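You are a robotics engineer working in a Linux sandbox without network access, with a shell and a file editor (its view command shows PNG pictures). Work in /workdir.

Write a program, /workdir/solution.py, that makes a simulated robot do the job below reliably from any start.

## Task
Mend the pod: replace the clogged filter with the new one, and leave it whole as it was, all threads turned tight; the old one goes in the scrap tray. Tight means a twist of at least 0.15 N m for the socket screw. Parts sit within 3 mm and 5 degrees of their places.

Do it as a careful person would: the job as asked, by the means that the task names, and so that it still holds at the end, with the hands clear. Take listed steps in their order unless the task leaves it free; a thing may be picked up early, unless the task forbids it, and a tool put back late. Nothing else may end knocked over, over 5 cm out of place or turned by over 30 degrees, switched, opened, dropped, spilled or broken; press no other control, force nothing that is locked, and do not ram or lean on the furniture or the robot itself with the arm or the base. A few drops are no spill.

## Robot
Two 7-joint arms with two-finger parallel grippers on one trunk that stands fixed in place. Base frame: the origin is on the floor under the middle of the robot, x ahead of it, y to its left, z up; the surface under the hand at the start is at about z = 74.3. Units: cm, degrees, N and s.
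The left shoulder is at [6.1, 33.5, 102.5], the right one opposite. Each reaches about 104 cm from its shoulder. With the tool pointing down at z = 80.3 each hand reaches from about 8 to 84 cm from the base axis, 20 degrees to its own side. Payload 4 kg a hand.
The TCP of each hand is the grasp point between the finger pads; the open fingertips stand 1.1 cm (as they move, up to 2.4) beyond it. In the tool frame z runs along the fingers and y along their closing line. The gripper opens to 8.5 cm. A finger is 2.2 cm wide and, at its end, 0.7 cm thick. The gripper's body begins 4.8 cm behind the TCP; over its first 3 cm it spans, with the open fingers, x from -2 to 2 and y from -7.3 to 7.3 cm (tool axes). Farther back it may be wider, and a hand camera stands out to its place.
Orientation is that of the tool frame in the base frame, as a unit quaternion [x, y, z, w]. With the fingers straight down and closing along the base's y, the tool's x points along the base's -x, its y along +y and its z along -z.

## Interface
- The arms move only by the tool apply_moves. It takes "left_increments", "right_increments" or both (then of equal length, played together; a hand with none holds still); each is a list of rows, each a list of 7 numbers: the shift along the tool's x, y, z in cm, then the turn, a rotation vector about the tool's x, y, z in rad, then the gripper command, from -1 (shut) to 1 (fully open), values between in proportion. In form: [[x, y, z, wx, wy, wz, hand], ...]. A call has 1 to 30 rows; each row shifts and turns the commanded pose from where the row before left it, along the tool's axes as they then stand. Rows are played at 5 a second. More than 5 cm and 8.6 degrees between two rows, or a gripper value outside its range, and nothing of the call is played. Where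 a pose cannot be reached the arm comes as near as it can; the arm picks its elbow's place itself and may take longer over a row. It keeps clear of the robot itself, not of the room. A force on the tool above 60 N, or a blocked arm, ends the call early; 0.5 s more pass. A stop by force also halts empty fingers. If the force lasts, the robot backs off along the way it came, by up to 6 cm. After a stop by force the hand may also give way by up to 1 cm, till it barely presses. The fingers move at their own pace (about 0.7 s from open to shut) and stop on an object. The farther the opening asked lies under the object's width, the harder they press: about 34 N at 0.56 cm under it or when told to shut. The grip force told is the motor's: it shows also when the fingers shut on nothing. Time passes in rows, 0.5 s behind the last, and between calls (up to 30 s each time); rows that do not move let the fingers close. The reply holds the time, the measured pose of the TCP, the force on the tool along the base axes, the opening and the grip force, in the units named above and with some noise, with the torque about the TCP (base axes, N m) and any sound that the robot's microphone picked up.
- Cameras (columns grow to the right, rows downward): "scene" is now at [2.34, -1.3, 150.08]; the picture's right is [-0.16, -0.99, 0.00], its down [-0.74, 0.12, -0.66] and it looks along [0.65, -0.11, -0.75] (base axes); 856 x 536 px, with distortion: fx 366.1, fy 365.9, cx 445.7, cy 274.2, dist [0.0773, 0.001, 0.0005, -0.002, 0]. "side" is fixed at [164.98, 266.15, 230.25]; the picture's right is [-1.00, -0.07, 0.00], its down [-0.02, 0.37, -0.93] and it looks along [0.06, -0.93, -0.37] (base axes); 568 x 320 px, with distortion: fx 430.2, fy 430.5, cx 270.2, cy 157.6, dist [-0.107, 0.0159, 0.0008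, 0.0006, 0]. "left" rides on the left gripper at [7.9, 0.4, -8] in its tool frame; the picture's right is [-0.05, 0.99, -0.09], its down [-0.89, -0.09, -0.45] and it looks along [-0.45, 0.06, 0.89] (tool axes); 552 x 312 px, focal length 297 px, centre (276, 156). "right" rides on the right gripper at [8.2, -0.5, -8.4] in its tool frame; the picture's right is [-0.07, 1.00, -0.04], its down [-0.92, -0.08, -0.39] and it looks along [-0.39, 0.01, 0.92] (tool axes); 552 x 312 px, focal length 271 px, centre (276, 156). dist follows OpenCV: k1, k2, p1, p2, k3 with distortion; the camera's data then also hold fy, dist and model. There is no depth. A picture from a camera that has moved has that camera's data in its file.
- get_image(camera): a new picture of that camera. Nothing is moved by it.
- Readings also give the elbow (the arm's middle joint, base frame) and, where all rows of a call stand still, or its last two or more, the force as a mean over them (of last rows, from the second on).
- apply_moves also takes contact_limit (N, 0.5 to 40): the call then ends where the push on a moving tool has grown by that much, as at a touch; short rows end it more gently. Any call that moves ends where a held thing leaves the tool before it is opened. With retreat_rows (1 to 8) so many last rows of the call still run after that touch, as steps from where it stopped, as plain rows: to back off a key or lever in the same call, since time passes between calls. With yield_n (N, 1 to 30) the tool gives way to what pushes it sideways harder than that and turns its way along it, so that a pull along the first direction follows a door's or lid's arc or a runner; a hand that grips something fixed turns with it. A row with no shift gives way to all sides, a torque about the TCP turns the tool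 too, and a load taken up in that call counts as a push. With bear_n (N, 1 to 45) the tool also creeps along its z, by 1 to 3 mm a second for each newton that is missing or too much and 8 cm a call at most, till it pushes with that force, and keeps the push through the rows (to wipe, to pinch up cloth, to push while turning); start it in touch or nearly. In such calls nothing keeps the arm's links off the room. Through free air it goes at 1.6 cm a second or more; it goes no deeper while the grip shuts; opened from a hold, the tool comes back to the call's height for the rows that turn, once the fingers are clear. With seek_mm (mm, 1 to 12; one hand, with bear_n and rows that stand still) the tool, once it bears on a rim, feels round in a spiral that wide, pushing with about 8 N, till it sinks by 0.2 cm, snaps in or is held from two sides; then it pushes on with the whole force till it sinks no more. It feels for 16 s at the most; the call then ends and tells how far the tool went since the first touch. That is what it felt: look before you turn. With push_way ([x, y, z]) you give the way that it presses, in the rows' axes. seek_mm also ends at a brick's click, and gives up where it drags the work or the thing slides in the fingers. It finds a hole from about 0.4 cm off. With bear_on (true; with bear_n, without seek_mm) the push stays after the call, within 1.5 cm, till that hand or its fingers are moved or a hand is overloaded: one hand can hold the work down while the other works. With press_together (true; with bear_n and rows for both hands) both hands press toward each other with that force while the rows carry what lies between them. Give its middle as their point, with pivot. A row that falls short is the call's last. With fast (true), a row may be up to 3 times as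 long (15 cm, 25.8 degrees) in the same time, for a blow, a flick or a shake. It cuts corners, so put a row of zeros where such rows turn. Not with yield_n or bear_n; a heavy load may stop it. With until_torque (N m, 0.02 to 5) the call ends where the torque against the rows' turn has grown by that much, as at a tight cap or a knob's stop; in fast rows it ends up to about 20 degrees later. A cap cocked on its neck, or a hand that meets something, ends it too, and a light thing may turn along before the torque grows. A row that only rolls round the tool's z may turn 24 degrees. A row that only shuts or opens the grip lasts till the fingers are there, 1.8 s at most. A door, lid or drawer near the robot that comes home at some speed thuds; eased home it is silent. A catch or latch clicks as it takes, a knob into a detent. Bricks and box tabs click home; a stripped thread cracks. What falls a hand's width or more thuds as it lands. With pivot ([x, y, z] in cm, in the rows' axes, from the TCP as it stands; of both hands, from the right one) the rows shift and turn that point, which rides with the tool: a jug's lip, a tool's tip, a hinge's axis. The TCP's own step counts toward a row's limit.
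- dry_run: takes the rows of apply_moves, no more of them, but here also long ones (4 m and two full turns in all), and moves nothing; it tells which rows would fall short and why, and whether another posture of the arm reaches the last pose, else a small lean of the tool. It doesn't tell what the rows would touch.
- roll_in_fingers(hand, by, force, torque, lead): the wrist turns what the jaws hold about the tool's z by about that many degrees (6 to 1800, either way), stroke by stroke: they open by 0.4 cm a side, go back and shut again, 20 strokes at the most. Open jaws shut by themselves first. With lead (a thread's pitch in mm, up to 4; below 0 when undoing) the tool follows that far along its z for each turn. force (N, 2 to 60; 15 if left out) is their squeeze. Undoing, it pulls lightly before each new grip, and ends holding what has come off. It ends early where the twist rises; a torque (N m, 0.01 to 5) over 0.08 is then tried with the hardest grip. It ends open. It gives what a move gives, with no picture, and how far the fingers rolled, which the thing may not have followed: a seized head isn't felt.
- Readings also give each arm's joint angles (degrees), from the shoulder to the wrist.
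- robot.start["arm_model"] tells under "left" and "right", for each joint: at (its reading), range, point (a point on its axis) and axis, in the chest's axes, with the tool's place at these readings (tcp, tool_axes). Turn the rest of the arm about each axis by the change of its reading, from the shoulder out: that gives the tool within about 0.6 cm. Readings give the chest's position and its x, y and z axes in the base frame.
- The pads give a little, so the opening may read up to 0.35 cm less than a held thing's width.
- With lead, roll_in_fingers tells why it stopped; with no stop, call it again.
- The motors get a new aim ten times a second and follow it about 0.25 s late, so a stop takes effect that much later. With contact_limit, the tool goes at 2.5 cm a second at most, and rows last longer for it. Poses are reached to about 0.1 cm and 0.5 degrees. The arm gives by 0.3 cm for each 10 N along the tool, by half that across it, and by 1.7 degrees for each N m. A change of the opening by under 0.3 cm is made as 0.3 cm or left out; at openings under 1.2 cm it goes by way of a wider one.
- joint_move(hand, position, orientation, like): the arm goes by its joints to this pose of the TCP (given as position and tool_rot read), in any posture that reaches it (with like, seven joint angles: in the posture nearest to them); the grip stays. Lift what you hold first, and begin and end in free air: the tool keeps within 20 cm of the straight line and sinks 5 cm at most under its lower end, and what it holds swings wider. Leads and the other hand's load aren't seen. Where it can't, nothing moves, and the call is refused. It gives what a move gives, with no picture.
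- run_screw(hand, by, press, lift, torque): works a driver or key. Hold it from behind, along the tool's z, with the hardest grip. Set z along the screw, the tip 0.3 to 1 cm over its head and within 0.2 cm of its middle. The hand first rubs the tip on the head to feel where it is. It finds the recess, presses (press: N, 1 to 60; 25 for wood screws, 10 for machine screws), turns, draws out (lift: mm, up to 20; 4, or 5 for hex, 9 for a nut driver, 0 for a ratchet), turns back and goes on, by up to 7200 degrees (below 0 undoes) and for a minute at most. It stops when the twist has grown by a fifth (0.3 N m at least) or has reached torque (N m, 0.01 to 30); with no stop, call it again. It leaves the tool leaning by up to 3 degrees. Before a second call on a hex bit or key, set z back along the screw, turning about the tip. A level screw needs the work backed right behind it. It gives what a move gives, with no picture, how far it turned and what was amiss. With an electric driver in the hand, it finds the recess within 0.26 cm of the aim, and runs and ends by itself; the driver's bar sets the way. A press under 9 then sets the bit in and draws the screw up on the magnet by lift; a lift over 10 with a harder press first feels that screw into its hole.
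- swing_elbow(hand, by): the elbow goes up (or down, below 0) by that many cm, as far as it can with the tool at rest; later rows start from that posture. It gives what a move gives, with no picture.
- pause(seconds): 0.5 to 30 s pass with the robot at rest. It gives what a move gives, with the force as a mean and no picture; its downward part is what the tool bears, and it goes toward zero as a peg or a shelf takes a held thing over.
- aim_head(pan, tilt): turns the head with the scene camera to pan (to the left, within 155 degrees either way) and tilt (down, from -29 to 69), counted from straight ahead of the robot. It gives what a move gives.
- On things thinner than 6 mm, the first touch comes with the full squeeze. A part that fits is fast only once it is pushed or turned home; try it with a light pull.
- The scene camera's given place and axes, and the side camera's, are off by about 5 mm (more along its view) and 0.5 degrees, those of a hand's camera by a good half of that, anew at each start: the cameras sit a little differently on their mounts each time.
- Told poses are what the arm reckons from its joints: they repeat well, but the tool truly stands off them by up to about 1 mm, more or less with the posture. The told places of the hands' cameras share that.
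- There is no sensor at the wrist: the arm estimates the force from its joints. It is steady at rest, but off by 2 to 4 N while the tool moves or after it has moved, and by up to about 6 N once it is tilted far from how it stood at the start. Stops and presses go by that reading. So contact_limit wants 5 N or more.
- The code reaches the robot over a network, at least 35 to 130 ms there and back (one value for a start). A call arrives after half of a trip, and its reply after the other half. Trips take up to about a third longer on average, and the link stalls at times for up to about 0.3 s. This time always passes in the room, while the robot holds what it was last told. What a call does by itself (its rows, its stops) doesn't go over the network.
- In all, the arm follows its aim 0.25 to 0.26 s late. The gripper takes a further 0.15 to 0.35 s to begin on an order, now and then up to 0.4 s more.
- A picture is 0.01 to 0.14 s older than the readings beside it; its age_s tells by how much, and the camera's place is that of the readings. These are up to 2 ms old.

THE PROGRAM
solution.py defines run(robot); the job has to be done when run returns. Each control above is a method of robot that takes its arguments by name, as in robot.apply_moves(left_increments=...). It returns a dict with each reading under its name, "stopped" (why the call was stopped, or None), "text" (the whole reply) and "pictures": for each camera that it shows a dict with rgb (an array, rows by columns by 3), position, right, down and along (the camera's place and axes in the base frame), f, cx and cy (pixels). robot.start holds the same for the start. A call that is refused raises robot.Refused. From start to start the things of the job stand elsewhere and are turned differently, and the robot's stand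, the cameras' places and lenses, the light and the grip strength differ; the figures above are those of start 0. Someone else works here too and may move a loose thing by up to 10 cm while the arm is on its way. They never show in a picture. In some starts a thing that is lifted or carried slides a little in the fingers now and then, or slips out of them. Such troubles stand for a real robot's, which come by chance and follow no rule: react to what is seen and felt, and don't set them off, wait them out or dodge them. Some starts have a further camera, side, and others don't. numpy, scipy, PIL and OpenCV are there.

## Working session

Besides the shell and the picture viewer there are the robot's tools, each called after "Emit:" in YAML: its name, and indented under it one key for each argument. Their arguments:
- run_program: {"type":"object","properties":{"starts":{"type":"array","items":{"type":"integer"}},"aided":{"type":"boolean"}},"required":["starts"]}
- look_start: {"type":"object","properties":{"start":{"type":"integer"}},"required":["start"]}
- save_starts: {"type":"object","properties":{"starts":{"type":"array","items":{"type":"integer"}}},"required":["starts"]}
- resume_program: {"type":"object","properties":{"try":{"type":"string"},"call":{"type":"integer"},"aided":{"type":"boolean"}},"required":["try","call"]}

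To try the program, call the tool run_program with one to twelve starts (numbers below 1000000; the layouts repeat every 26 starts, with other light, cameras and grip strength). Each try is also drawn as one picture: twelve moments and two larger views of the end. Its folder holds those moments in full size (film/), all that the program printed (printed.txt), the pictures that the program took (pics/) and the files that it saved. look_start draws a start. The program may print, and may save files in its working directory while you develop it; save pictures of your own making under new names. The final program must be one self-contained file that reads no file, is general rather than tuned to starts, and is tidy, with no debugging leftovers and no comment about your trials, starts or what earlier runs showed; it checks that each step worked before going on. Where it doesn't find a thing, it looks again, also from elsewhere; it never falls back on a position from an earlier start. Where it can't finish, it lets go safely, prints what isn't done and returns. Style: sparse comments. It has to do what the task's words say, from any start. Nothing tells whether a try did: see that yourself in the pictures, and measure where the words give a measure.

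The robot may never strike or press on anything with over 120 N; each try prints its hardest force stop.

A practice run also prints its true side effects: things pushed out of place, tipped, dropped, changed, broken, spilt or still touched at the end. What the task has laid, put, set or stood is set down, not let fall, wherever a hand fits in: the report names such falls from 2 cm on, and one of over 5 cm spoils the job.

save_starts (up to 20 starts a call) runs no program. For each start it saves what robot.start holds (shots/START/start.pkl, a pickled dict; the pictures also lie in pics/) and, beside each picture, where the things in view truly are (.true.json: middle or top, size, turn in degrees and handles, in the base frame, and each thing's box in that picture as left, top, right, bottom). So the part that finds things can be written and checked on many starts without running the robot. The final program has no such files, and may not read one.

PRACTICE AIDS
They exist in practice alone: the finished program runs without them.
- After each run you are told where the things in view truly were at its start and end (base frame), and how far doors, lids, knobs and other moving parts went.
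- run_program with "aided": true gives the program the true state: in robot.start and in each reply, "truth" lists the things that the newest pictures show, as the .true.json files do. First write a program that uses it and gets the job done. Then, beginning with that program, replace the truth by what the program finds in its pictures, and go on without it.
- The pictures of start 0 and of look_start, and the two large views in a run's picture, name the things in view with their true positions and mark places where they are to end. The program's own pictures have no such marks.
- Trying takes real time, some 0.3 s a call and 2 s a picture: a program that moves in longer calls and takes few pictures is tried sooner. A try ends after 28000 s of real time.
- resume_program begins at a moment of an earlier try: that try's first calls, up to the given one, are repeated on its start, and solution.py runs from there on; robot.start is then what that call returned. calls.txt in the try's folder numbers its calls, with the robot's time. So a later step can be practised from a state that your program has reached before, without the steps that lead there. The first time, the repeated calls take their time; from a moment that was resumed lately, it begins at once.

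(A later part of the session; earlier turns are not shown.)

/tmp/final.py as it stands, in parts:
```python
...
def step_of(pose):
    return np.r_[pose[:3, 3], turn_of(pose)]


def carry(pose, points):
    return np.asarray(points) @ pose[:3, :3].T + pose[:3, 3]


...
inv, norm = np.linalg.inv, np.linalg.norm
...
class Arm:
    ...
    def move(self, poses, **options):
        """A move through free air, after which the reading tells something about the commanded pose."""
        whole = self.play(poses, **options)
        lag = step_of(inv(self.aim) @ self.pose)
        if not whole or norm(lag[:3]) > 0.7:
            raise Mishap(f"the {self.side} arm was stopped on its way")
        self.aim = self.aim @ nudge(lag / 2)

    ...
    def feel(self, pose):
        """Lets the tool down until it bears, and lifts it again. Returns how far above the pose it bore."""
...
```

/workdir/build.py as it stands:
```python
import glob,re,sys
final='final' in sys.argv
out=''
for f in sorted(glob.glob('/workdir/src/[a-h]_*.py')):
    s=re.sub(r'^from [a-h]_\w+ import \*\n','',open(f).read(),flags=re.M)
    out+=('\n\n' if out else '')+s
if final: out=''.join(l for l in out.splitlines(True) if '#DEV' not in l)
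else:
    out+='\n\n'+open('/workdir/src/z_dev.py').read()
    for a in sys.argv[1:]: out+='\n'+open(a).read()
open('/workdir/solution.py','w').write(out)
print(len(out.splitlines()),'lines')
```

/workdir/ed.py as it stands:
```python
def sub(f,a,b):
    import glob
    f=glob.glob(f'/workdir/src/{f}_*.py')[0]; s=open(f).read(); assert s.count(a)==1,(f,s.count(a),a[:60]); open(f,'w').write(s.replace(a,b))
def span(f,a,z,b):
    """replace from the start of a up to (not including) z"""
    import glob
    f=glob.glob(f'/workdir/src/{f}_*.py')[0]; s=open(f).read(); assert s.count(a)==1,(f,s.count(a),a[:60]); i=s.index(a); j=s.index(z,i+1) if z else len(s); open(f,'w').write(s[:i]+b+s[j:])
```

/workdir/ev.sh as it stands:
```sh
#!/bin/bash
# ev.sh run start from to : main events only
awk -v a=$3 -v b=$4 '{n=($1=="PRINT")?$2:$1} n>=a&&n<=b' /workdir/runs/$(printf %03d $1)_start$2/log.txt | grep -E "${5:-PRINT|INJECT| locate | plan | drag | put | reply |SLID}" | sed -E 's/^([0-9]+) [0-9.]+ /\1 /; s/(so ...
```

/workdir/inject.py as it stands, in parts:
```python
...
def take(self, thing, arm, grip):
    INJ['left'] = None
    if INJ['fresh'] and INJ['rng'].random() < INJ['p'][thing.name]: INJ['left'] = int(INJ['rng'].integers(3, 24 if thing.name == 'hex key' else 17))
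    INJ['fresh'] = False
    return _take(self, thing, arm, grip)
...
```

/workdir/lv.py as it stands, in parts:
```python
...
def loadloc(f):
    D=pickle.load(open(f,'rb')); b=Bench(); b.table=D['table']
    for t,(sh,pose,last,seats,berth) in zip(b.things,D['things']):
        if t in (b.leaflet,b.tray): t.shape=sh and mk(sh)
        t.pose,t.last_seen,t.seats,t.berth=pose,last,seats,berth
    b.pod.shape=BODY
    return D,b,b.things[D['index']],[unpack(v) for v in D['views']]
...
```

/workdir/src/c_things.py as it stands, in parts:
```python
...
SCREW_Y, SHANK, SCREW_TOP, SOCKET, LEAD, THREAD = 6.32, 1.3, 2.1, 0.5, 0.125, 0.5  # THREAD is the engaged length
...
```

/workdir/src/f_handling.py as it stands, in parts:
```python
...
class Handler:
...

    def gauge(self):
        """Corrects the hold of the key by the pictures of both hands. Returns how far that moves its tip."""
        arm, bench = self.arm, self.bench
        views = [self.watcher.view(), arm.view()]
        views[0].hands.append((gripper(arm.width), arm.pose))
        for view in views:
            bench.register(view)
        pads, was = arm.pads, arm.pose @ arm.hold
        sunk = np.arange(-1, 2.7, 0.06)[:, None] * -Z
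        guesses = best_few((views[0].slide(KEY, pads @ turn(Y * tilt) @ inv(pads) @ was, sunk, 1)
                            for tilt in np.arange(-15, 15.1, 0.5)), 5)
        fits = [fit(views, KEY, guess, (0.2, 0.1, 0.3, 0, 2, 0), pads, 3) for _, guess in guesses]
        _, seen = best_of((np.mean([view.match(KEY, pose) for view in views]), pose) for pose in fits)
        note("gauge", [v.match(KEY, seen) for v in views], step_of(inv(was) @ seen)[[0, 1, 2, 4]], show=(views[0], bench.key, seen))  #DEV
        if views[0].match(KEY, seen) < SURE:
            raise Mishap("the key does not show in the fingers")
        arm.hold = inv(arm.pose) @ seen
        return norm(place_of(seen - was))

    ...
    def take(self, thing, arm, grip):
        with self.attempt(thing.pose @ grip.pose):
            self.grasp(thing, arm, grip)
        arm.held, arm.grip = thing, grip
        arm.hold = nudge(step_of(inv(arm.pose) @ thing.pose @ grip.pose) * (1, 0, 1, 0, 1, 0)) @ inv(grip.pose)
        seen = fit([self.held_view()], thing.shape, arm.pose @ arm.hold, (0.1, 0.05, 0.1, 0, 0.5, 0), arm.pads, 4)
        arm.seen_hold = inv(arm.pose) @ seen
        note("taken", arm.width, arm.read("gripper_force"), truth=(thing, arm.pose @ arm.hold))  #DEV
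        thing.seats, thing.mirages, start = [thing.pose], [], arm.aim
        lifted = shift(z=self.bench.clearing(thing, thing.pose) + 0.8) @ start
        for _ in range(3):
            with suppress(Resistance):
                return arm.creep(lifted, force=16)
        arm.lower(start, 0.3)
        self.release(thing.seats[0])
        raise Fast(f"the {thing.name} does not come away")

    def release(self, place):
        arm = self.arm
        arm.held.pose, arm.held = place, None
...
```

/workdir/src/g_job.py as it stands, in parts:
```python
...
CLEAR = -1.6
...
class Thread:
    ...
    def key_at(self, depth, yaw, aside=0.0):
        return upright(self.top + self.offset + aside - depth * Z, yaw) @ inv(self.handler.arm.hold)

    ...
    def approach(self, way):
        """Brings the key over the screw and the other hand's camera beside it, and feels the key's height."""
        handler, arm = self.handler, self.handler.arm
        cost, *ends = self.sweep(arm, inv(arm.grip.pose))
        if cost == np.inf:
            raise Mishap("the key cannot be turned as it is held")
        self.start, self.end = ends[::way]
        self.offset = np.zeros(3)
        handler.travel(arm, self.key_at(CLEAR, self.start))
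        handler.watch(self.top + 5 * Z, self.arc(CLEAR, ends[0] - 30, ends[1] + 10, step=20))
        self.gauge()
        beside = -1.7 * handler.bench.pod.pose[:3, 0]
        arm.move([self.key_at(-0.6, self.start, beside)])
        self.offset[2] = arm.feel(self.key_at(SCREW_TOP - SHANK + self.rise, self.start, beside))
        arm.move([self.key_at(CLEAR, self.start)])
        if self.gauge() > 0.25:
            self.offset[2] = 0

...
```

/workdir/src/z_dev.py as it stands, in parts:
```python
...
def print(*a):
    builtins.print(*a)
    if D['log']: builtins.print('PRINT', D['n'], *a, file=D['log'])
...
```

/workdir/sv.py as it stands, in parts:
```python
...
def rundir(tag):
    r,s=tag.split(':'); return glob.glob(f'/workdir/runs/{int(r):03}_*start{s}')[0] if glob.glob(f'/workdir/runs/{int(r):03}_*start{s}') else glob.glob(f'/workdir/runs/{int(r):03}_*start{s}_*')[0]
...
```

```bash
cd /workdir && awk '{n=($1=="PRINT")?$2:$1} n>=104&&n<=130' runs/040_start106/log.txt | cut -c1-130; awk '$1>=110&&$1<=122' runs/040_start106/trace.txt | cut -c1-130;  cat runs/0{38,39,40}_*/log.txt | awk '$3=="felt"{print $4}' | sort -n | awk '{a[NR]=$1} END{print a[1],a[2],a[3],a[int(NR*.1)],a[int(NR/2)],a[int(NR*.9)],a[NR-3],a[NR-2],a[NR-1],a[NR],NR}'
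```

```text
106 212.3 watch 11.35 [[76.46 8.35 0.00] -1.21 16.44] [-0.48 0.84 -0.26] [-0.71 0.71 0.00]
109 218.5 reg 0.74 [0.01 0.03 0.10]
109 218.5 reg 0.73 [-0.05 0.13 0.05]
109 218.5 gauge [0.63 0.70] [0.00 0.11 -0.49 0.17] ERR [0.02 -0.13 -0.11] yaw -134.9/225.0 tilt 0.4/0 #22
114 223.8 felt 0.32 [0.20 -2.30 -3.50]
117 224.6 reg 0.74 [0.01 0.03 0.10]
117 224.6 reg 0.76 [-0.02 0.14 0.06]
117 224.6 gauge [0.65 0.64] [-0.04 -0.01 -0.24 0.30] ERR [-0.05 -0.22 -0.11] yaw -134.8/225.0 tilt 0.2/0 #23
120 226.0 reg 0.76 [0.01 0.02 0.11]
120 226.0 reg 0.77 [-0.04 0.13 0.06]
120 226.0 gauge [0.59 0.67] [-0.03 0.01 0.02 0.09] ERR [-0.01 -0.18 -0.08] yaw -135.4/225.0 tilt 0.3/0 #24
122 228.3 peck True 0.34 0.34 [0.00 0.00] [0.00 0.00 0.32]
123 234.9 stroke 0.58 0.00 [-1.00 1.20 -2.90] [0.44 -0.07 0.09]
127 241.3 reg 0.76 [0.01 0.02 0.11]
127 241.3 reg 0.75 [-0.02 0.15 0.06]
127 241.3 gauge [0.59 0.65] [0.07 0.00 -0.02 -0.03] ERR [-0.02 -0.16 -0.05] yaw -135.0/225.0 tilt 0.1/0 #25
129 243.8 peck False 0.71 0.71 [0.00 0.00] [0.06 -0.06 0.32]
130 250.4 stroke 0.50 0.67 [-1.00 1.60 -0.10] [0.40 -0.10 0.05]
110 220.1 move approach l [68.02 10.09 93.93] d [0.08 0.06 -0.03] [-0.10 0.12 0.28] F [-0.5, -1.2, -3.1] 0.07 w 2.16 50.0 [7, 64, 
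111 221.1 feel approach l [67.92 10.00 93.03] d [-0.02 -0.03 -0.03] [0.00 0.16 0.28] F [-0.4, -2.1, -2.1] 0.05 w 2.16 49.7 [6, 65,
112 221.8 feel approach l [67.91 10.00 92.88] d [-0.03 -0.03 0.07] [-0.21 0.07 0.18] F [-0.4, -2.8, 0.1] 0.07 w 2.16 49.8 [6, 64, 
113 222.6 feel approach l [67.92 9.99 92.88] d [-0.02 -0.04 0.32] [-0.15 0.22 0.18] F [-1.1, -2.4, 4.5] 0.07 w 2.16 49.4 [6, 65, -
114 223.8 feel approach l [67.93 10.01 94.99] d [-0.01 -0.02 -0.07] [0.00 0.16 0.18] F [0.2, -2.3, -3.5] 0.02 w 2.16 49.6 [8, 64, 
115 224.6 move approach l [69.49 10.41 95.26] d [-0.09 -0.06 -0.02] [0.00 0.16 0.18] F [-1.2, -2.0, -1.4] 0.08 w 2.16 49.1 [10, 66
118 226.0 move swing l [69.61 10.44 95.48] d [0.01 -0.03 -0.04] [0.21 -0.05 -0.44] F [-1.7, -2.3, -2.3] 0.02 w 2.16 49.7 [10, 66, 
121 227.4 move seat l [69.58 10.49 94.26] d [-0.00 0.02 0.05] [0.07 -0.21 0.18] F [-0.9, -2.0, -1.9] 0.01 w 2.16 50.0 [9, 66, -58,
122 228.3 seat undo l [69.60 10.43 93.57] d [0.02 -0.04 0.21] [-0.25 -0.34 0.18] F [-0.1, -2.9, 2.6] 0.12 w 2.16 49.7 [8, 66, -59,
-0.04 -0.03 -0.02 0.02 0.08 0.15 0.17 0.32 0.47 0.81 131
```

```bash
cd /workdir && python3 - <<'E'
from ed import *
span('g','        arm.move([self.key_at(-0.6, self.start, beside)])','    def gauge(self):','''        for _ in range(3):
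            arm.move([self.key_at(-0.6, self.start, beside)])
            error = arm.feel(self.key_at(SCREW_TOP - SHANK + self.rise, self.start, beside))
            arm.move([self.key_at(CLEAR, self.start)])
            if self.gauge() < 0.15:
                self.offset[2] = error
                break

''')
E
sed -e "s/p={.*})/p={'hex key': 0, 'socket screw': .85, 'suction plate': 0, 'touch valve': 0, 'new filter': 0, 'clogged filter': 0})/" -e "s/integers(3, 24/integers(8, 24/" inject.py > inject_s.py; python3 build.py inject_s.py; python3 -c "import solution"
```

```text
2054 lines
```

Emit:
run_program:
  starts: [104,106,108,115,116,117,118,119]
  aided: true

```text
start 104: the program ran to its end; ended at 1878 s after 1324 calls; force stops 0; side effects: none; picture: runs/041_start104/film.png
truly, at the start (base frame, cm): new filter middle [67.8, -27.1, 75.8], turned -43.0 degrees; suction plate middle [69.9, -2.7, 82.1], turned -100.0 degrees; socket screw middle [71.0, 3.5, 81.0], turned -100.0 degrees; socket screw middle [68.8, -8.9, 81.0], turned -100.0 degrees; scrap tray top [58.6, -19.1, 74.7], turned 148.0 degrees; scrap tray middle [58.6, -19.1, 75.7], turned 148.0 degrees; tee handle hex key middle [74.6, 27.4, 80.6], turned -100.0 degrees
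truly, at the end (base frame, cm): suction plate middle [69.9, -2.7, 82.1], turned -100.0 degrees; clogged filter middle [58.6, -19.0, 76.2], turned -121.0 degrees; scrap tray top [58.6, -19.1, 74.7], turned 148.0 degrees
Trying again: the socket screw slipped out of the fingers.
Trying again: the socket screw slipped out of the fingers.
Trying again: the suction plate is not where it should be.
Trying again: the socket screw slipped out of the fingers.
Trying again: the socket screw slipped out of the fingers.
Trying again: the socket screw cannot be put there as it is held.
The pod is mended.
t 1878.4 calls 1324 cpu 276

start 106: the program ran to its end; ended at 2864 s after 895 calls; force stops 0; side effects: none; picture: runs/041_start106/film.png
truly, at the start (base frame, cm): new filter middle [79.1, -7.3, 76.2], turned 169.0 degrees; suction plate middle [68.0, 16.4, 82.5], turned -75.0 degrees; socket screw middle [66.4, 22.5, 81.4], turned -75.0 degrees; socket screw middle [69.6, 10.3, 81.4], turned -75.0 degrees; scrap tray top [68.5, -17.6, 75.1], turned -71.0 degrees; tee handle hex key middle [59.8, 45.8, 81.0], turned -75.0 degrees; scrap tray middle [68.5, -17.6, 76.2], turned -71.0 degrees
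truly, at the end (base frame, cm): new filter middle [79.1, -7.3, 76.2], turned 169.0 degrees; suction plate middle [68.0, 16.4, 82.5], turned -75.0 degrees; socket screw middle [61.5, 33.6, 75.2], turned -100.0 degrees; socket screw middle [69.6, 10.3, 81.9], turned -25.0 degrees; scrap tray top [68.5, -17.6, 75.1], turned -71.0 degrees; tee handle hex key middle [59.7, 45.7, 81.0], turned -76.0 degrees
Trying again: the socket screw slipped out of the fingers.
Trying again: no hand gets at the socket screw.
Trying again: no hand gets at the socket screw.
Trying again: no hand gets at the socket screw.
Trying again: no hand gets at the socket screw.
Trying again: no hand gets at the socket screw.
Trying again: no hand gets at the socket screw.
Trying again: no hand gets at the socket screw.
Trying again: no hand gets at the socket screw.
Stopped: the socket screw is nowhere to be seen. Not done: take out the first screw; take out the second screw; take off the suction plate; take off the touch valve; put the clogged filter in the scrap tray; fit the new filter; fit the touch valve; fit the suction plate; put in the first screw; put in the second screw; tighten the screws and put the key back.
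t 2864.2 calls 895 cpu 1460

start 108: the program ran to its end; ended at 1644 s after 1016 calls; force stops 0; side effects: none; picture: runs/041_start108/film.png
truly, at the start (base frame, cm): new filter middle [53.7, 17.2, 75.6], turned 99.0 degrees; suction plate middle [67.8, 22.1, 81.9], turned -83.0 degrees; socket screw middle [67.0, 28.3, 80.8], turned -83.0 degrees; socket screw middle [68.6, 15.8, 80.8], turned -83.0 degrees; scrap tray top [83.6, -0.2, 74.5], turned -8.0 degrees; tee handle hex key middle [63.4, 52.3, 80.4], turned -83.0 degrees
truly, at the end (base frame, cm): new filter middle [67.8, 22.1, 80.2], turned 46.0 degrees; suction plate middle [67.8, 22.1, 81.9], turned -83.0 degrees; socket screw middle [67.0, 28.3, 80.8], turned 169.0 degrees; socket screw middle [68.6, 15.8, 80.8], turned -158.0 degrees; clogged filter middle [83.6, -0.2, 76.0], turned -129.0 degrees; scrap tray top [83.6, -0.2, 74.5], turned -8.0 degrees; tee handle hex key middle [63.4, 52.3, 80.4], turned -83.0 degrees
Trying again: the key has shifted in the fingers.
Trying again: the socket screw slipped out of the fingers.
Trying again: the socket screw slipped out of the fingers.
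Trying again: the socket screw is not where it should be.
Trying again: the new filter is not where it should be.
Trying again: the socket screw slipped out of the fingers.
Trying again: the socket screw slipped out of the fingers.
Trying again: the socket screw slipped out of the fingers.
The pod is mended.
t 1644.2 calls 1016 cpu 266

start 115: the program ran to its end; ended at 2712 s after 1362 calls; force stops 0; side effects: none; picture: runs/041_start115/film.png
truly, at the start (base frame, cm): new filter middle [76.3, 19.4, 75.8], turned -56.0 degrees; suction plate middle [70.0, 16.6, 82.2], turned -84.0 degrees; socket screw middle [69.4, 22.9, 81.1], turned -84.0 degrees; socket screw middle [70.6, 10.3, 81.1], turned -84.0 degrees; scrap tray top [67.3, -16.3, 74.7], turned -66.0 degrees; tee handle hex key middle [66.5, 46.9, 80.6], turned -84.0 degrees; scrap tray middle [67.3, -16.3, 75.8], turned -66.0 degrees
truly, at the end (base frame, cm): new filter middle [70.0, 16.6, 80.4], turned -109.0 degrees; suction plate middle [70.0, 16.6, 82.2], turned -84.0 degrees; socket screw middle [69.4, 22.9, 81.1], turned 20.0 degrees; socket screw middle [70.6, 10.3, 81.1], turned 117.0 degrees; clogged filter middle [67.3, -16.4, 76.2], turned -96.0 degrees; scrap tray top [67.3, -16.3, 74.7], turned -66.0 degrees; tee handle hex key middle [66.5, 46.8, 80.6], turned -85.0 degrees
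Trying again: the key has shifted in the fingers.
Trying again: the socket screw slipped out of the fingers.
Trying again: the left hand met resistance.
Trying again: the left hand met resistance.
Trying again: the left hand met resistance.
Trying again: no hand gets at the socket screw.
Trying again: no hand gets at the socket screw.
Trying again: the socket screw slipped out of the fingers.
Trying again: the socket screw slipped out of the fingers.
Trying again: the socket screw slipped out of the fingers.
The pod is mended.
t 2711.7 calls 1362 cpu 921

start 116: the program ran to its end; ended at 1747 s after 558 calls; force stops 1, the hardest at 83 N; side effects: pod screw1 was dropped, not set down; picture: runs/041_start116/film.png
truly, at the start (base frame, cm): new filter middle [61.0, -4.9, 76.4], turned 66.0 degrees; suction plate middle [67.3, 13.7, 82.7], turned -83.0 degrees; socket screw middle [66.5, 20.0, 81.6], turned -83.0 degrees; socket screw middle [68.2, 7.5, 81.6], turned -83.0 degrees; scrap tray top [67.4, -20.4, 75.3], turned -125.0 degrees; tee handle hex key middle [62.9, 43.9, 81.2], turned -83.0 degrees; scrap tray middle [67.4, -20.4, 76.5], turned -125.0 degrees
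truly, at the end (base frame, cm): new filter middle [61.0, -4.9, 76.4], turned 66.0 degrees; suction plate middle [67.3, 13.7, 82.7], turned -83.0 degrees; socket screw middle [68.0, 22.7, 77.5], turned -101.0 degrees; socket screw middle [68.1, 7.5, 82.1], turned -35.0 degrees; scrap tray top [67.4, -20.4, 75.3], turned -125.0 degrees; tee handle hex key middle [62.9, 43.9, 81.2], turned -83.0 degrees
Trying again: the socket screw slipped out of the fingers.
Trying again: no hand gets at the socket screw.
Trying again: no hand gets at the socket screw.
Trying again: no hand gets at the socket screw.
Trying again: the left arm was stopped on its way.
Trying again: the left arm was stopped on its way.
Trying again: the left hand met resistance.
Trying again: the socket screw is not where it should be.
Stopped: the socket screw is nowhere to be seen. Not done: take out the first screw; take out the second screw; take off the suction plate; take off the touch valve; put the clogged filter in the scrap tray; fit the new filter; fit the touch valve; fit the suction plate; put in the first screw; put in the second screw; tighten the screws and put the key back.
t 1746.5 calls 558 cpu 791

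start 117: the program ran to its end; ended at 2544 s after 789 calls; force stops 0; side effects: none; picture: runs/041_start117/film.png
truly, at the start (base frame, cm): new filter middle [81.6, 16.9, 76.1], turned 172.0 degrees; suction plate middle [71.2, 26.4, 82.5], turned -76.0 degrees; socket screw middle [69.7, 32.6, 81.4], turned -76.0 degrees; socket screw middle [72.7, 20.3, 81.4], turned -76.0 degrees; scrap tray top [56.5, 10.4, 75.1], turned -139.0 degrees; tee handle hex key middle [63.4, 56.0, 80.9], turned -76.0 degrees; scrap tray middle [56.5, 10.4, 76.2], turned -139.0 degrees
truly, at the end (base frame, cm): new filter middle [81.6, 16.9, 76.1], turned 172.0 degrees; suction plate middle [71.2, 26.4, 82.5], turned -76.0 degrees; socket screw middle [54.1, 41.9, 75.7], turned 88.0 degrees; socket screw middle [70.3, 32.2, 82.7], turned -154.0 degrees; scrap tray top [56.5, 10.4, 75.1], turned -139.0 degrees; tee handle hex key middle [63.5, 55.9, 81.0], turned -76.0 degrees
Trying again: the socket screw slipped out of the fingers.
Trying again: the socket screw slipped out of the fingers.
Trying again: no hand gets at the socket screw.
Trying again: no hand gets at the socket screw.
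Trying again: no hand gets at the socket screw.
Trying again: no hand gets at the socket screw.
Trying again: no hand gets at the socket screw.
Trying again: no hand gets at the socket screw.
Trying again: no hand gets at the socket screw.
Trying again: no hand gets at the socket screw.
Trying again: no hand gets at the socket screw.
Stopped: no hand gets at the socket screw. Not done: take out the second screw; take off the suction plate; take off the touch valve; put the clogged filter in the scrap tray; fit the new filter; fit the touch valve; fit the suction plate; put in the first screw; put in the second screw; tighten the screws and put the key back.
t 2543.6 calls 788 cpu 1248

start 118: the program ran to its end; ended at 1486 s after 901 calls; force stops 0; side effects: none; picture: runs/041_start118/film.png
truly, at the start (base frame, cm): new filter middle [71.8, 25.8, 75.4], turned -16.0 degrees; suction plate middle [64.2, 23.2, 81.7], turned -81.0 degrees; socket screw middle [63.3, 29.5, 80.6], turned -81.0 degrees; socket screw middle [65.2, 17.0, 80.6], turned -81.0 degrees; scrap tray top [73.4, 0.7, 74.3], turned -122.0 degrees; tee handle hex key middle [59.2, 53.3, 80.2], turned -81.0 degrees; scrap tray middle [73.4, 0.7, 75.5], turned -122.0 degrees
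truly, at the end (base frame, cm): new filter middle [64.3, 23.1, 80.0], turned -67.0 degrees; suction plate middle [64.2, 23.3, 81.7], turned -81.0 degrees; socket screw middle [63.3, 29.5, 80.6], turned 16.0 degrees; clogged filter middle [73.3, 0.5, 75.8], turned -62.0 degrees; scrap tray top [73.3, 0.6, 74.3], turned -122.0 degrees; tee handle hex key middle [59.2, 53.2, 80.2], turned -82.0 degrees
Trying again: the socket screw slipped out of the fingers.
Trying again: the socket screw slipped out of the fingers.
Trying again: the socket screw slipped out of the fingers.
Trying again: the socket screw slipped out of the fingers.
The pod is mended.
t 1486.4 calls 901 cpu 241

start 119: the program ran to its end; ended at 1164 s after 819 calls; force stops 0; side effects: none; picture: runs/041_start119/film.png
truly, at the start (base frame, cm): new filter middle [72.1, 47.3, 75.0], turned 167.0 degrees; touch valve middle [66.2, 27.3, 82.0], turned -83.0 degrees; suction plate middle [66.2, 27.3, 81.4], turned -83.0 degrees; socket screw middle [65.5, 33.6, 80.3], turned -83.0 degrees; socket screw middle [67.0, 21.0, 80.3], turned -83.0 degrees; scrap tray top [53.8, 11.8, 74.0], turned 71.0 degrees; tee handle hex key middle [62.1, 57.5, 79.8], turned -83.0 degrees; scrap tray middle [53.8, 11.8, 75.2], turned 71.0 degrees
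truly, at the end (base frame, cm): new filter middle [66.3, 27.2, 79.6], turned 83.0 degrees; suction plate middle [66.2, 27.3, 81.4], turned -83.0 degrees; socket screw middle [65.5, 33.6, 80.3], turned -35.0 degrees; socket screw middle [67.0, 21.0, 80.3], turned -159.0 degrees; clogged filter middle [53.8, 11.8, 75.5], turned -49.0 degrees; scrap tray top [53.8, 11.8, 74.0], turned 71.0 degrees; tee handle hex key middle [62.0, 57.4, 79.8], turned -83.0 degrees
Trying again: the socket screw slipped out of the fingers.
Trying again: the socket screw slipped out of the fingers.
Trying again: the socket screw slipped out of the fingers.
The pod is mended.
t 1163.5 calls 819 cpu 108
```

```bash
cd /workdir; for s in 106 116 117 115; do echo == $s; W=110 ./ev.sh 41 $s 0 2000 "PRINT|INJECT| locate | drag " | awk '/INJECT/{n++} n>0' | awk '/ loc /{if($4+0<0.42 && k++>2) next} /PRINT/{k=0} {print}' | head -22; done
```

```text
== 106
207 INJECT screw move [-.18 13 7.58] .80
PRINT 207 socket screw slipped out of the fingers.
214 loc screw .37 ERR [.21 -.00 .02] tilt 90/75 #36
220 loc screw .51 ERR [.15 .12 .02] tilt 90/75 #37
228 loc screw .51 ERR [.01 .03 -.05] tilt 76/75 #39
265 loc screw .22 ERR [4.05 -4.05 -4.80] tilt 76/0 #54
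271 loc screw .50 ERR [.01 .05 -.03] tilt 76/75 #55
277 loc screw .07 ERR [6.05 -4.20 1.97] tilt 90/75 #56
PRINT 277 Trying again: no hand gets at the screw.
284 loc screw .45 ERR [.16 .10 .02] tilt 90/75 #57
292 loc screw .46 ERR [.16 .09 .02] tilt 90/75 #59
311 loc screw .37 ERR [.04 .04 -.05] tilt 76/75 #65
319 loc screw .42 ERR [.18 .10 .02] tilt 90/75 #67
343 loc screw .23 ERR [.02 .38 1.54] tilt 76/0 #76
349 loc screw .46 ERR [-.01 .04 -.05] tilt 76/75 #77
355 loc screw .12 ERR [.03 .04 -.05] tilt 76/75 #78
PRINT 355 Trying again: no hand gets at the screw.
362 loc screw .44 ERR [.16 .14 .02] tilt 90/75 #79
375 loc screw .26 ERR [-29 -30 -6.75] tilt 76/0 #83
388 loc screw .38 ERR [-.45 -.21 .42] tilt 152/75 #86
408 loc screw .30 ERR [.01 .03 -.05] tilt 76/75 #94
PRINT 436 Trying again: no hand gets at the screw.
== 116
228 INJECT screw move [-.17 8.79 11] .80
PRINT 228 socket screw slipped out of the fingers.
235 loc screw .49 ERR [.16 -.11 .01] tilt 91/89 #35
241 loc screw .63 ERR [.14 -.09 -.01] tilt 90/89 #36
PRINT 241 Trying again: no hand gets at the screw.
248 loc screw .54 ERR [.14 -.09 -.01] tilt 90/89 #37
PRINT 248 Trying again: no hand gets at the screw.
255 loc screw .47 ERR [.13 -.10 -.01] tilt 90/89 #38
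263 loc screw .22 ERR [11 21 -1.31] tilt 127/89 #40
276 loc screw .30 ERR [12 -4.74 -1.96] tilt 23/89 #44
284 loc screw .34 ERR [11 -6.43 -1.57] tilt .0/89 #46
290 loc screw .48 ERR [.07 -.03 -.01] tilt 90/89 #47
PRINT 350 Trying again: no hand gets at the screw.
357 loc screw .38 ERR [.12 -.08 -.01] tilt 90/89 #64
370 loc screw .43 ERR [19 -8.43 -1.39] tilt 10/89 #68
376 loc screw .30 ERR [11 -1.10 -6.63] tilt 76/0 #69
386 loc screw .33 ERR [16 1.42 -6.46] tilt 45/0 #72
398 loc screw .55 ERR [20 2.70 -6.63] tilt 76/0 #74
398 drag screw [-9.08 -1.15 .00] 2.94 left [[-.00 -36 .00] -18 18]
PRINT 399 left arm was stopped on its way.
406 loc screw .34 ERR [18 2.58 -6.17] tilt 16/0 #75
412 loc screw .27 ERR [24 5.02 -6.15] tilt 90/0 #76
== 117
204 INJECT screw move [-.11 11 7.78] .80
PRINT 204 socket screw slipped out of the fingers.
211 loc screw .80 ERR [.09 .03 -.15] tilt 76/76 #35
236 loc screw .86 ERR [.02 -.06 -.13] tilt 90/89 #39
260 loc screw .80 ERR [.06 -.14 -.10] tilt 76/76 #43
295 INJECT screw move [-.26 2.87 12] .80
PRINT 295 socket screw slipped out of the fingers.
302 loc screw .55 ERR [-.01 -.03 .03] tilt 178/180 #50
PRINT 302 Trying again: no hand gets at the screw.
309 loc screw .58 ERR [-.02 .01 .03] tilt 178/180 #51
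PRINT 309 Trying again: no hand gets at the screw.
316 loc screw .53 ERR [-.10 -.06 -.14] tilt .0/180 #52
PRINT 316 Trying again: no hand gets at the screw.
323 loc screw .41 ERR [.00 -.11 -.02] tilt 9.0/180 #53
331 loc screw .15 ERR [14 3.46 -7.60] tilt 76/180 #55
352 loc screw .30 ERR [-18 -30 -.17] tilt 120/0 #63
384 loc screw .43 ERR [-.01 -.00 .09] tilt 177/180 #72
390 loc screw .47 ERR [.00 -.05 -.14] tilt 180/180 #73
PRINT 396 Trying again: no hand gets at the screw.
403 loc screw .46 ERR [-.12 -.08 -.14] tilt .0/180 #75
409 loc screw .43 ERR [.04 -.11 -.04] tilt 10/180 #76
417 loc screw .11 ERR [14 3.06 -7.60] tilt 76/180 #78
== 115
322 INJECT screw move [-.14 14 7.50] .80
PRINT 322 socket screw slipped out of the fingers.
329 loc screw .91 ERR [.01 .06 -.15] tilt .0/0 #53
PRINT 335 left hand met resistance.
PRINT 342 left hand met resistance.
PRINT 349 left hand met resistance.
350 drag screw [-14 -1.46 .00] 4.04 left [[-36 .00 .00] 14 -104]
361 loc screw .01 ERR [-14 -1.41 .35] tilt .0/76 #57
369 loc screw .50 ERR [.05 .03 -.12] tilt 76/76 #59
380 loc screw .46 ERR [.04 .03 -.12] tilt 76/76 #62
390 loc screw .59 ERR [.03 .05 -.12] tilt 76/76 #65
PRINT 390 Trying again: no hand gets at the screw.
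397 loc screw .46 ERR [.05 .05 -.12] tilt 76/76 #66
405 loc screw .43 ERR [-.47 .11 .35] tilt 180/76 #68
416 loc screw .55 ERR [.00 .06 -.12] tilt 76/76 #71
PRINT 416 Trying again: no hand gets at the screw.
423 loc screw .45 ERR [-.52 .10 .27] tilt 169/76 #72
431 loc screw .42 ERR [-.54 .12 .06] tilt 165/76 #74
442 loc screw .50 ERR [-.51 .16 .35] tilt 180/76 #77
459 loc screw .44 ERR [-31 -45 -6.08] tilt 112/0 #83
465 loc screw .25 ERR [-30 -56 -6.75] tilt 90/0 #84
480 loc screw .26 ERR [-36 5.43 -.05] tilt 90/76 #88
```

```bash
cd /workdir && export OMP_NUM_THREADS=1 OPENBLAS_NUM_THREADS=1; python3 lv.py 41:106 39 41:116 36 74 41:117 50 41:115 53 65 s=2 crop=400x280 c=4 v=12; cat > t23.py <<'E'
import sys; from lv import *
for a in sys.argv[1:]:
    if ':' in a: d=rundir(a); continue
    D,b,t,views=loadloc(f'{d}/s{int(a):03}.pkl'); p=inv(b.pod.pose)@D['pose']
    print(d[-8:],a,'mid',carry(p,1.05*Z).round(2),'axis',p[:3,2].round(2),'rack',step_of(inv(b.pod.pose)@b.rack.pose).round(1))
E
python3 t23.py 41:106 39 41:116 36 74 41:117 50 41:115 53 65; awk '$1>=398&&$1<=420' runs/041_start116/trace.txt | cut -c1-260 | grep -E "stop|reach"
```

```text
start106 39 mid [-1.84 18.34  0.59] axis [-0.92 -0.3   0.24] rack [-0.5 26.   0.   0.   0.  -0.1]
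start116 36 mid [1.8  8.84 2.6 ] axis [ 0.93 -0.36  0.  ] rack [-0.6 26.   0.   0.   0.   0. ]
start116 74 mid [21.   -6.08  0.59] axis [-0.37  0.9   0.24] rack [-0.6 26.   0.   0.   0.   0. ]
start117 50 mid [0.46 5.84 8.22] axis [ 0.01  0.03 -1.  ] rack [-0.5 26.   0.   0.   0.  -0. ]
start115 53 mid [ 0.09 14.    1.05] axis [0. 0. 1.] rack [-0.5 26.   0.   0.   0.  -0. ]
start115 65 mid [ 0.21 13.88  0.59] axis [-0.95  0.21  0.24] rack [-0.5 26.   0.   0.   0.  -0. ]
399 1196.8 move travel l [92.31 10.99 94.64] d [1.36 -0.13 13.12] [-1.02 -5.94 -0.21] F [-1.0, -0.1, 3.8] 0.17 w 0.0 55.2 [24, 64, 23, 33, -11, 44, -16] ['stopped in row 10 (left hand): the force on the tool passed its limit at 83 N (the readings are from afte
```

View /workdir/pics/a.png

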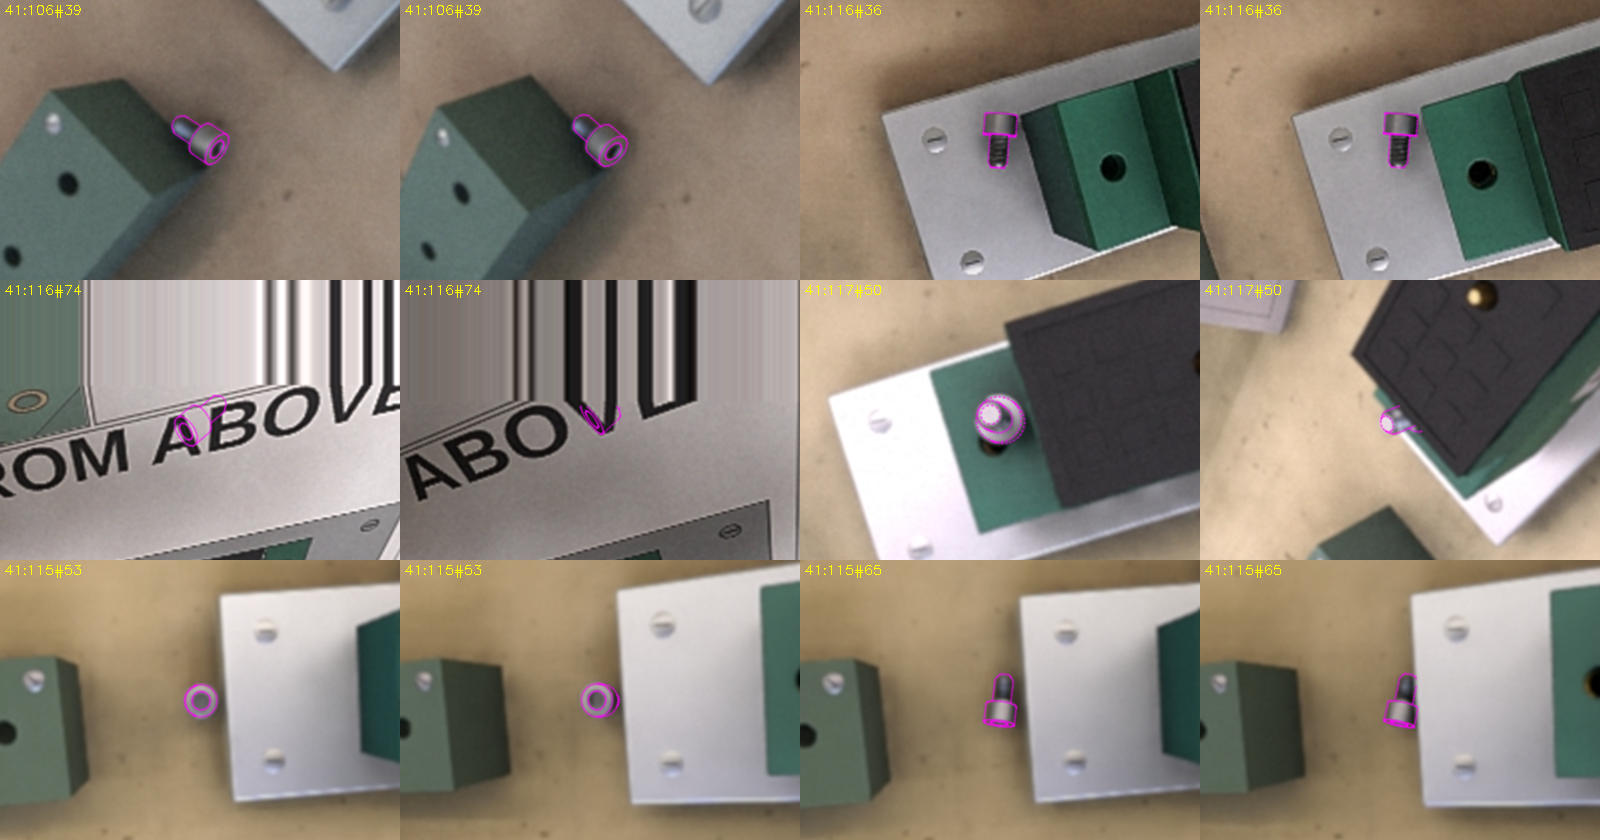

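```bash
cd /workdir && export OMP_NUM_THREADS=1 OPENBLAS_NUM_THREADS=1; cat t3.py; cat > t24.py <<'E'
import sys,glob; from lv import *
for d in sorted(glob.glob('runs/03[5-9]_*')+glob.glob('runs/04*')):
    L=[l for l in open(d+'/log.txt') if l.split()[2]=='locate']
    if not L: continue
    try: D,b,t,views=loadloc(f"{d}/s{int(L[0].split()[-1][1:]):03}.pkl")
    except Exception as e: continue
    if b.leaflet.pose is None: print(d[5:],'NONE',end=' | '); continue
    p=inv(b.pod.pose)@b.leaflet.pose; c=carry(p,b.leaflet.shape.corners[:2])
    print(d.split('start')[1],*c[:,:2].ravel().round().astype(int),end=' | ')
E
python3 t24.py; echo; awk '$1>=329&&$1<=342' runs/041_start115/trace.txt | cut -c1-150;  W=150 ./ev.sh 41 115 329 350 " plan "
```

```text
import sys,pickle,time; sys.path.insert(0,'src')
from f_handling import *
import f_handling as F
np.set_printoptions(precision=2,suppress=True)
class R: start=pickle.load(open('shots/1/start.pkl','rb'))
L={}
class Done(Exception): pass
def nt(*a,**k):
    fr=sys._getframe(1).f_locals
    if a[0]=='drag': L['way']=fr['way']; L['out']+=f"drag{norm(fr['way']):.0f} "; raise Done
    L['goal']=fr['goal']; L['grip']=fr['grip']
    L['out']+=f"{a[2][0]}{a[3][0]:.0f}>{a[4][0]:.0f}:t{a[7]:.0f} "
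F.note=nt
PODS=((69.9,-2.7,-10),(70.6,-9.2,-8),(71.5,-12,-12),(72,3,0),(71,13.7,10),(68,16.4,14.7),(72,10,15),(71.2,26.5,14),(64,23,9),(72,30,15),(72,28,-10))
def make(x,y,yaw):
    h=Handler(R); b=h.bench; b.pod.pose=P=upright((x,y,74.3),yaw); b.pod.shape=BODY; b.plate.pose=P@shift(z=6.2); b.rack.pose=P@shift(-.5,26); b.key.berth=b.key.pose=b.rack.pose@shift(0,4.5,.6)
    b.overview=View(R.start['pictures']['scene']); b.bare=np.ones((2000,2000),np.uint8)
    b.leaflet.pose=P@shift(13); b.leaflet.shape=Shape([np.array([(x, y, z) for x, z in ((0, 0), (19, 0), (17, 28)) for y in (-20,20)])])
    for s,hy in zip(b.screws,(-1,-5)): s.berth=b.rack.pose@shift(0,hy,SCREW_FLOOR)
    return h,b,P
def nom(pod):
    h,b,P=make(*pod); L['out']=f'{pod}: '; t0=time.process_time()
    def go(t,places):
        if h.plan(t,places): t.pose=L['goal']
        else: L['out']+='NONE '; t.pose=places[0][1]
    def tab(t,y,c=0): return [(c+k/2,p) for k,p in enumerate(b.free_places(t,carry(P,(-12,y,0))))]
    for s,side in zip(b.screws,(1,-1)): s.pose=P@shift(0,side*6.32,6.2)
    b.valve.pose=P@shift(z=VALVE_SEAT); b.old.pose=P@shift(z=FILTER_SEAT)
    for s in b.screws: go(s,[(0,s.berth)]+tab(s,20,3)); L['out']+='T '*int(s.pose[2,3]<75)
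    for t,y in ((b.plate,-11),(b.valve,6),(b.old,30)): go(t,tab(t,y)); L['out']+=str(place_of(inv(P)@t.pose)[:2].round())
    for t,z in ((b.old,FILTER_SEAT),(b.valve,VALVE_SEAT),(b.plate,6.2)): go(t,[(0,P@shift(z=z))])
    for s,side in zip(b.screws,(1,-1)): go(s,[(0,P@shift(0,side*6.32,6.2))])
    return L['out']+str(round(time.process_time()-t0))
def case(a):
    name,seed=a; rng=np.random.default_rng(seed)
    pod=PODS[rng.integers(9)]; h,b,P=make(*pod); t0=time.process_time()
    t=b.screws[0] if name=='screw' else getattr(b,name)
    if name in('valve','new'): b.plate.pose=P@shift(-17,-11)
    if name=='valve': b.new.pose=P@shift(z=FILTER_SEAT)
    goals=[(0,dict(screw=P@shift(0,6.32,6.2),key=b.key.berth,plate=P@shift(z=6.2),valve=P@shift(z=VALVE_SEAT),new=P@shift(z=FILTER_SEAT))[name])]
    if name=='key': goals+=[(3,b.key.berth@turn(Z*180))]
    rests=t.rests[1:]
    while 1:
        xy=rng.uniform((-14,-18),(11,36 if name in('key','screw') else 18)); yaw=rng.uniform(-180,180); rest=rests[0 if rng.random()<.4 else rng.integers(len(rests))]; pose=P@upright((*xy,0),yaw)@rest
        if gap(t.shape,pose,b.obstacles(t))>0.0: break
    t.last_seen=goals[0][1]; t.found_at(pose); L['out']=f"{seed} {pod[0]:.0f},{pod[1]:.0f} {xy.round().astype(int)} y{yaw:.0f} t{tilt_of(pose):.0f} g{gap(t.shape,pose,b.obstacles(t)):.1f}: "
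    for _ in range(8):
        plan=h.plan(t,goals)
        if not plan:
            was=t.pose
            try: h.shove(t)
            except Done: t.found_at(shift(*L['way'])@was); continue
            except Mishap: L['out']+='NONE '; break
        if plan[2] is goals: break
        g=L['goal']; t.last_seen=g; t.found_at(g)
        for before,after in t.tumbles:
            if abs(before[2,:3]-t.pose[2,:3]).max()<.02: t.found_at(t.pose@inv(before)@after)
    else: L['out']+='LOOP '
    return L['out']+f'{time.process_time()-t0:.0f}s'
if __name__=='__main__':
    from multiprocessing import Pool
    with Pool(2) as p:
        for s in p.imap(nom,PODS) if sys.argv[1]=='nom' else p.imap(case,[(sys.argv[1],k) for k in range(*map(int,sys.argv[2:]))]): print(s,flush=True)
30 12 -8 17 35 | 52 8 -18 17 20 | 53 23 -37 19 8 | 55 9 -25 17 18 | 57 25 -20 26 19 | 58 24 -19 18 21 | 60 20 -30 24 10 | 62 12 -20 7 19 | 63 12 -29 17 16 | 66 25 -32 17 12 | 67 20 -9 18 35 | 27 22 -37 19 9 | 28 14 -12 15 31 | 30 12 -8 17 35 | 32 24 -18 18 21 | 33 13 -26 15 18 | 34 20 -31 24 10 | 35 17 -35 16 9 | 38 8 -8 16 31 | 39 20 -28 13 16 | 40 24 -32 17 12 | 41 20 -8 18 35 | 62 12 -20 7 19 | 28 14 -13 15 31 | 30 12 -8 17 35 | 32 24 -18 18 21 | 33 14 -26 15 18 | 34 20 -31 23 9 | 39 20 -28 14 16 | 41 21 -9 18 35 | 52 8 -17 17 20 | 55 10 -25 18 18 | 57 25 -21 26 19 | 62 12 -20 7 19 | 63 12 -29 17 16 | 78 9 -17 18 20 | 79 21 -36 17 8 | 80 14 -13 15 30 | 81 10 -25 18 18 | 82 12 -8 18 36 | 83 24 -20 25 19 | 84 25 -19 18 21 | 85 13 -27 15 18 | 86 20 -30 24 10 | 87 17 -35 17 10 | 88 12 -20 7 19 | 89 12 -29 17 17 | 104 8 -17 17 19 | 105 22 -37 18 9 | 106 14 -13 15 31 | 107 9 -25 17 18 | 108 12 -8 17 35 | 109 25 -21 26 19 | 110 24 -19 17 20 | 111 14 -27 15 18 | 90 8 -8 16 30 | 91 20 -28 14 16 | 92 25 -32 18 12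 | 93 21 -9 19 35 | 104 9 -17 16 19 | 106 14 -13 14 31 | 108 12 -8 17 35 | 112 19 -31 23 10 | 113 17 -35 17 9 | 114 12 -21 7 19 | 104 8 -17 17 20 | 106 14 -13 14 31 | 108 12 -8 17 35 | 115 11 -29 16 16 | 116 10 6 16 31 | 117 20 -28 13 16 | 118 24 -32 17 12 | 119 20 -9 19 35 | 
330 557.7 move travel l [68.69 28.44 80.99] d [-0.02 0.05 -0.06] [0.33 -0.02 0.08] F [-0.1, 0.3, -0.4] -0.39 w 2.93 0.0 [11, 65, -19, 52, 46, 82, -125
332 558.6 move grasp l [68.64 28.78 80.39] d [-0.01 0.04 0.03] [0.31 0.00 0.00] F [-0.9, -0.1, 1.0] -0.42 w 2.93 0.1 [10, 65, -19, 53, 46, 80, -125] 
333 560.5 creep grasp l [68.67 29.49 79.12] d [0.02 -0.60 1.10] [-0.59 -0.08 -0.02] F [-0.1, 1.2, 2.5] -0.45 w 2.93 0.0 [10, 65, -18, 54, 46, 78, -125
334 561.3 creep grasp l [68.71 29.43 79.08] d [0.05 -0.25 0.31] [-0.41 -0.06 -0.10] F [0.2, -1.8, 3.9] -0.32 w 2.93 0.1 [9, 65, -18, 54, 45, 78, -125]
335 562.2 creep grasp l [68.65 29.35 79.30] d [-0.03 0.00 -0.08] [0.51 0.20 -0.12] F [-0.1, 0.8, 0.0] -0.21 w 2.93 0.2 [10, 65, -18, 54, 45, 79, -125]
336 564.4 creep recover l [68.62 27.65 82.42] d [-0.05 0.02 -0.01] [0.51 0.20 -0.12] F [-0.5, 1.4, -1.9] -0.42 w 2.93 0.0 [12, 64, -18, 51, 44, 83, -1
337 566.9 move travel l [68.65 28.30 81.06] d [0.00 -0.04 0.01] [-0.08 0.12 -0.14] F [0.3, 1.6, -0.2] -0.4 w 2.93 0.0 [11, 64, -18, 52, 44, 81, -124] 
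339 567.9 move grasp l [68.58 28.77 80.31] d [-0.06 0.02 -0.05] [-0.08 0.12 -0.14] F [-0.3, 0.8, 0.2] -0.48 w 2.93 0.0 [11, 65, -17, 53, 44, 80, -125]
340 569.7 creep grasp l [68.71 29.37 79.19] d [0.07 -0.73 1.17] [-0.26 -0.26 0.02] F [-0.2, 1.5, 0.8] -0.53 w 2.93 0.1 [10, 65, -17, 54, 44, 78, -125]
341 570.5 creep grasp l [68.70 29.37 79.14] d [0.01 -0.21 0.29] [-0.00 -0.00 -0.00] F [-0.4, -0.7, 3.8] -0.5 w 2.93 0.1 [10, 65, -17, 54, 44, 78, -125
342 571.3 creep grasp l [68.58 29.22 79.32] d [-0.15 0.01 -0.12] [0.51 0.16 0.04] F [0.7, 2.6, -1.9] -0.57 w 2.93 0.0 [11, 65, -16, 54, 44, 78, -125] 
329 plan screw left [30 106] [30 72] [67 41 78] .00 .00 1.30
336 plan screw left [30 106] [30 72] [67 41 78] .00 .00 1.30
343 plan screw left [30 106] [30 72] [67 41 78] .00 .00 1.30
```

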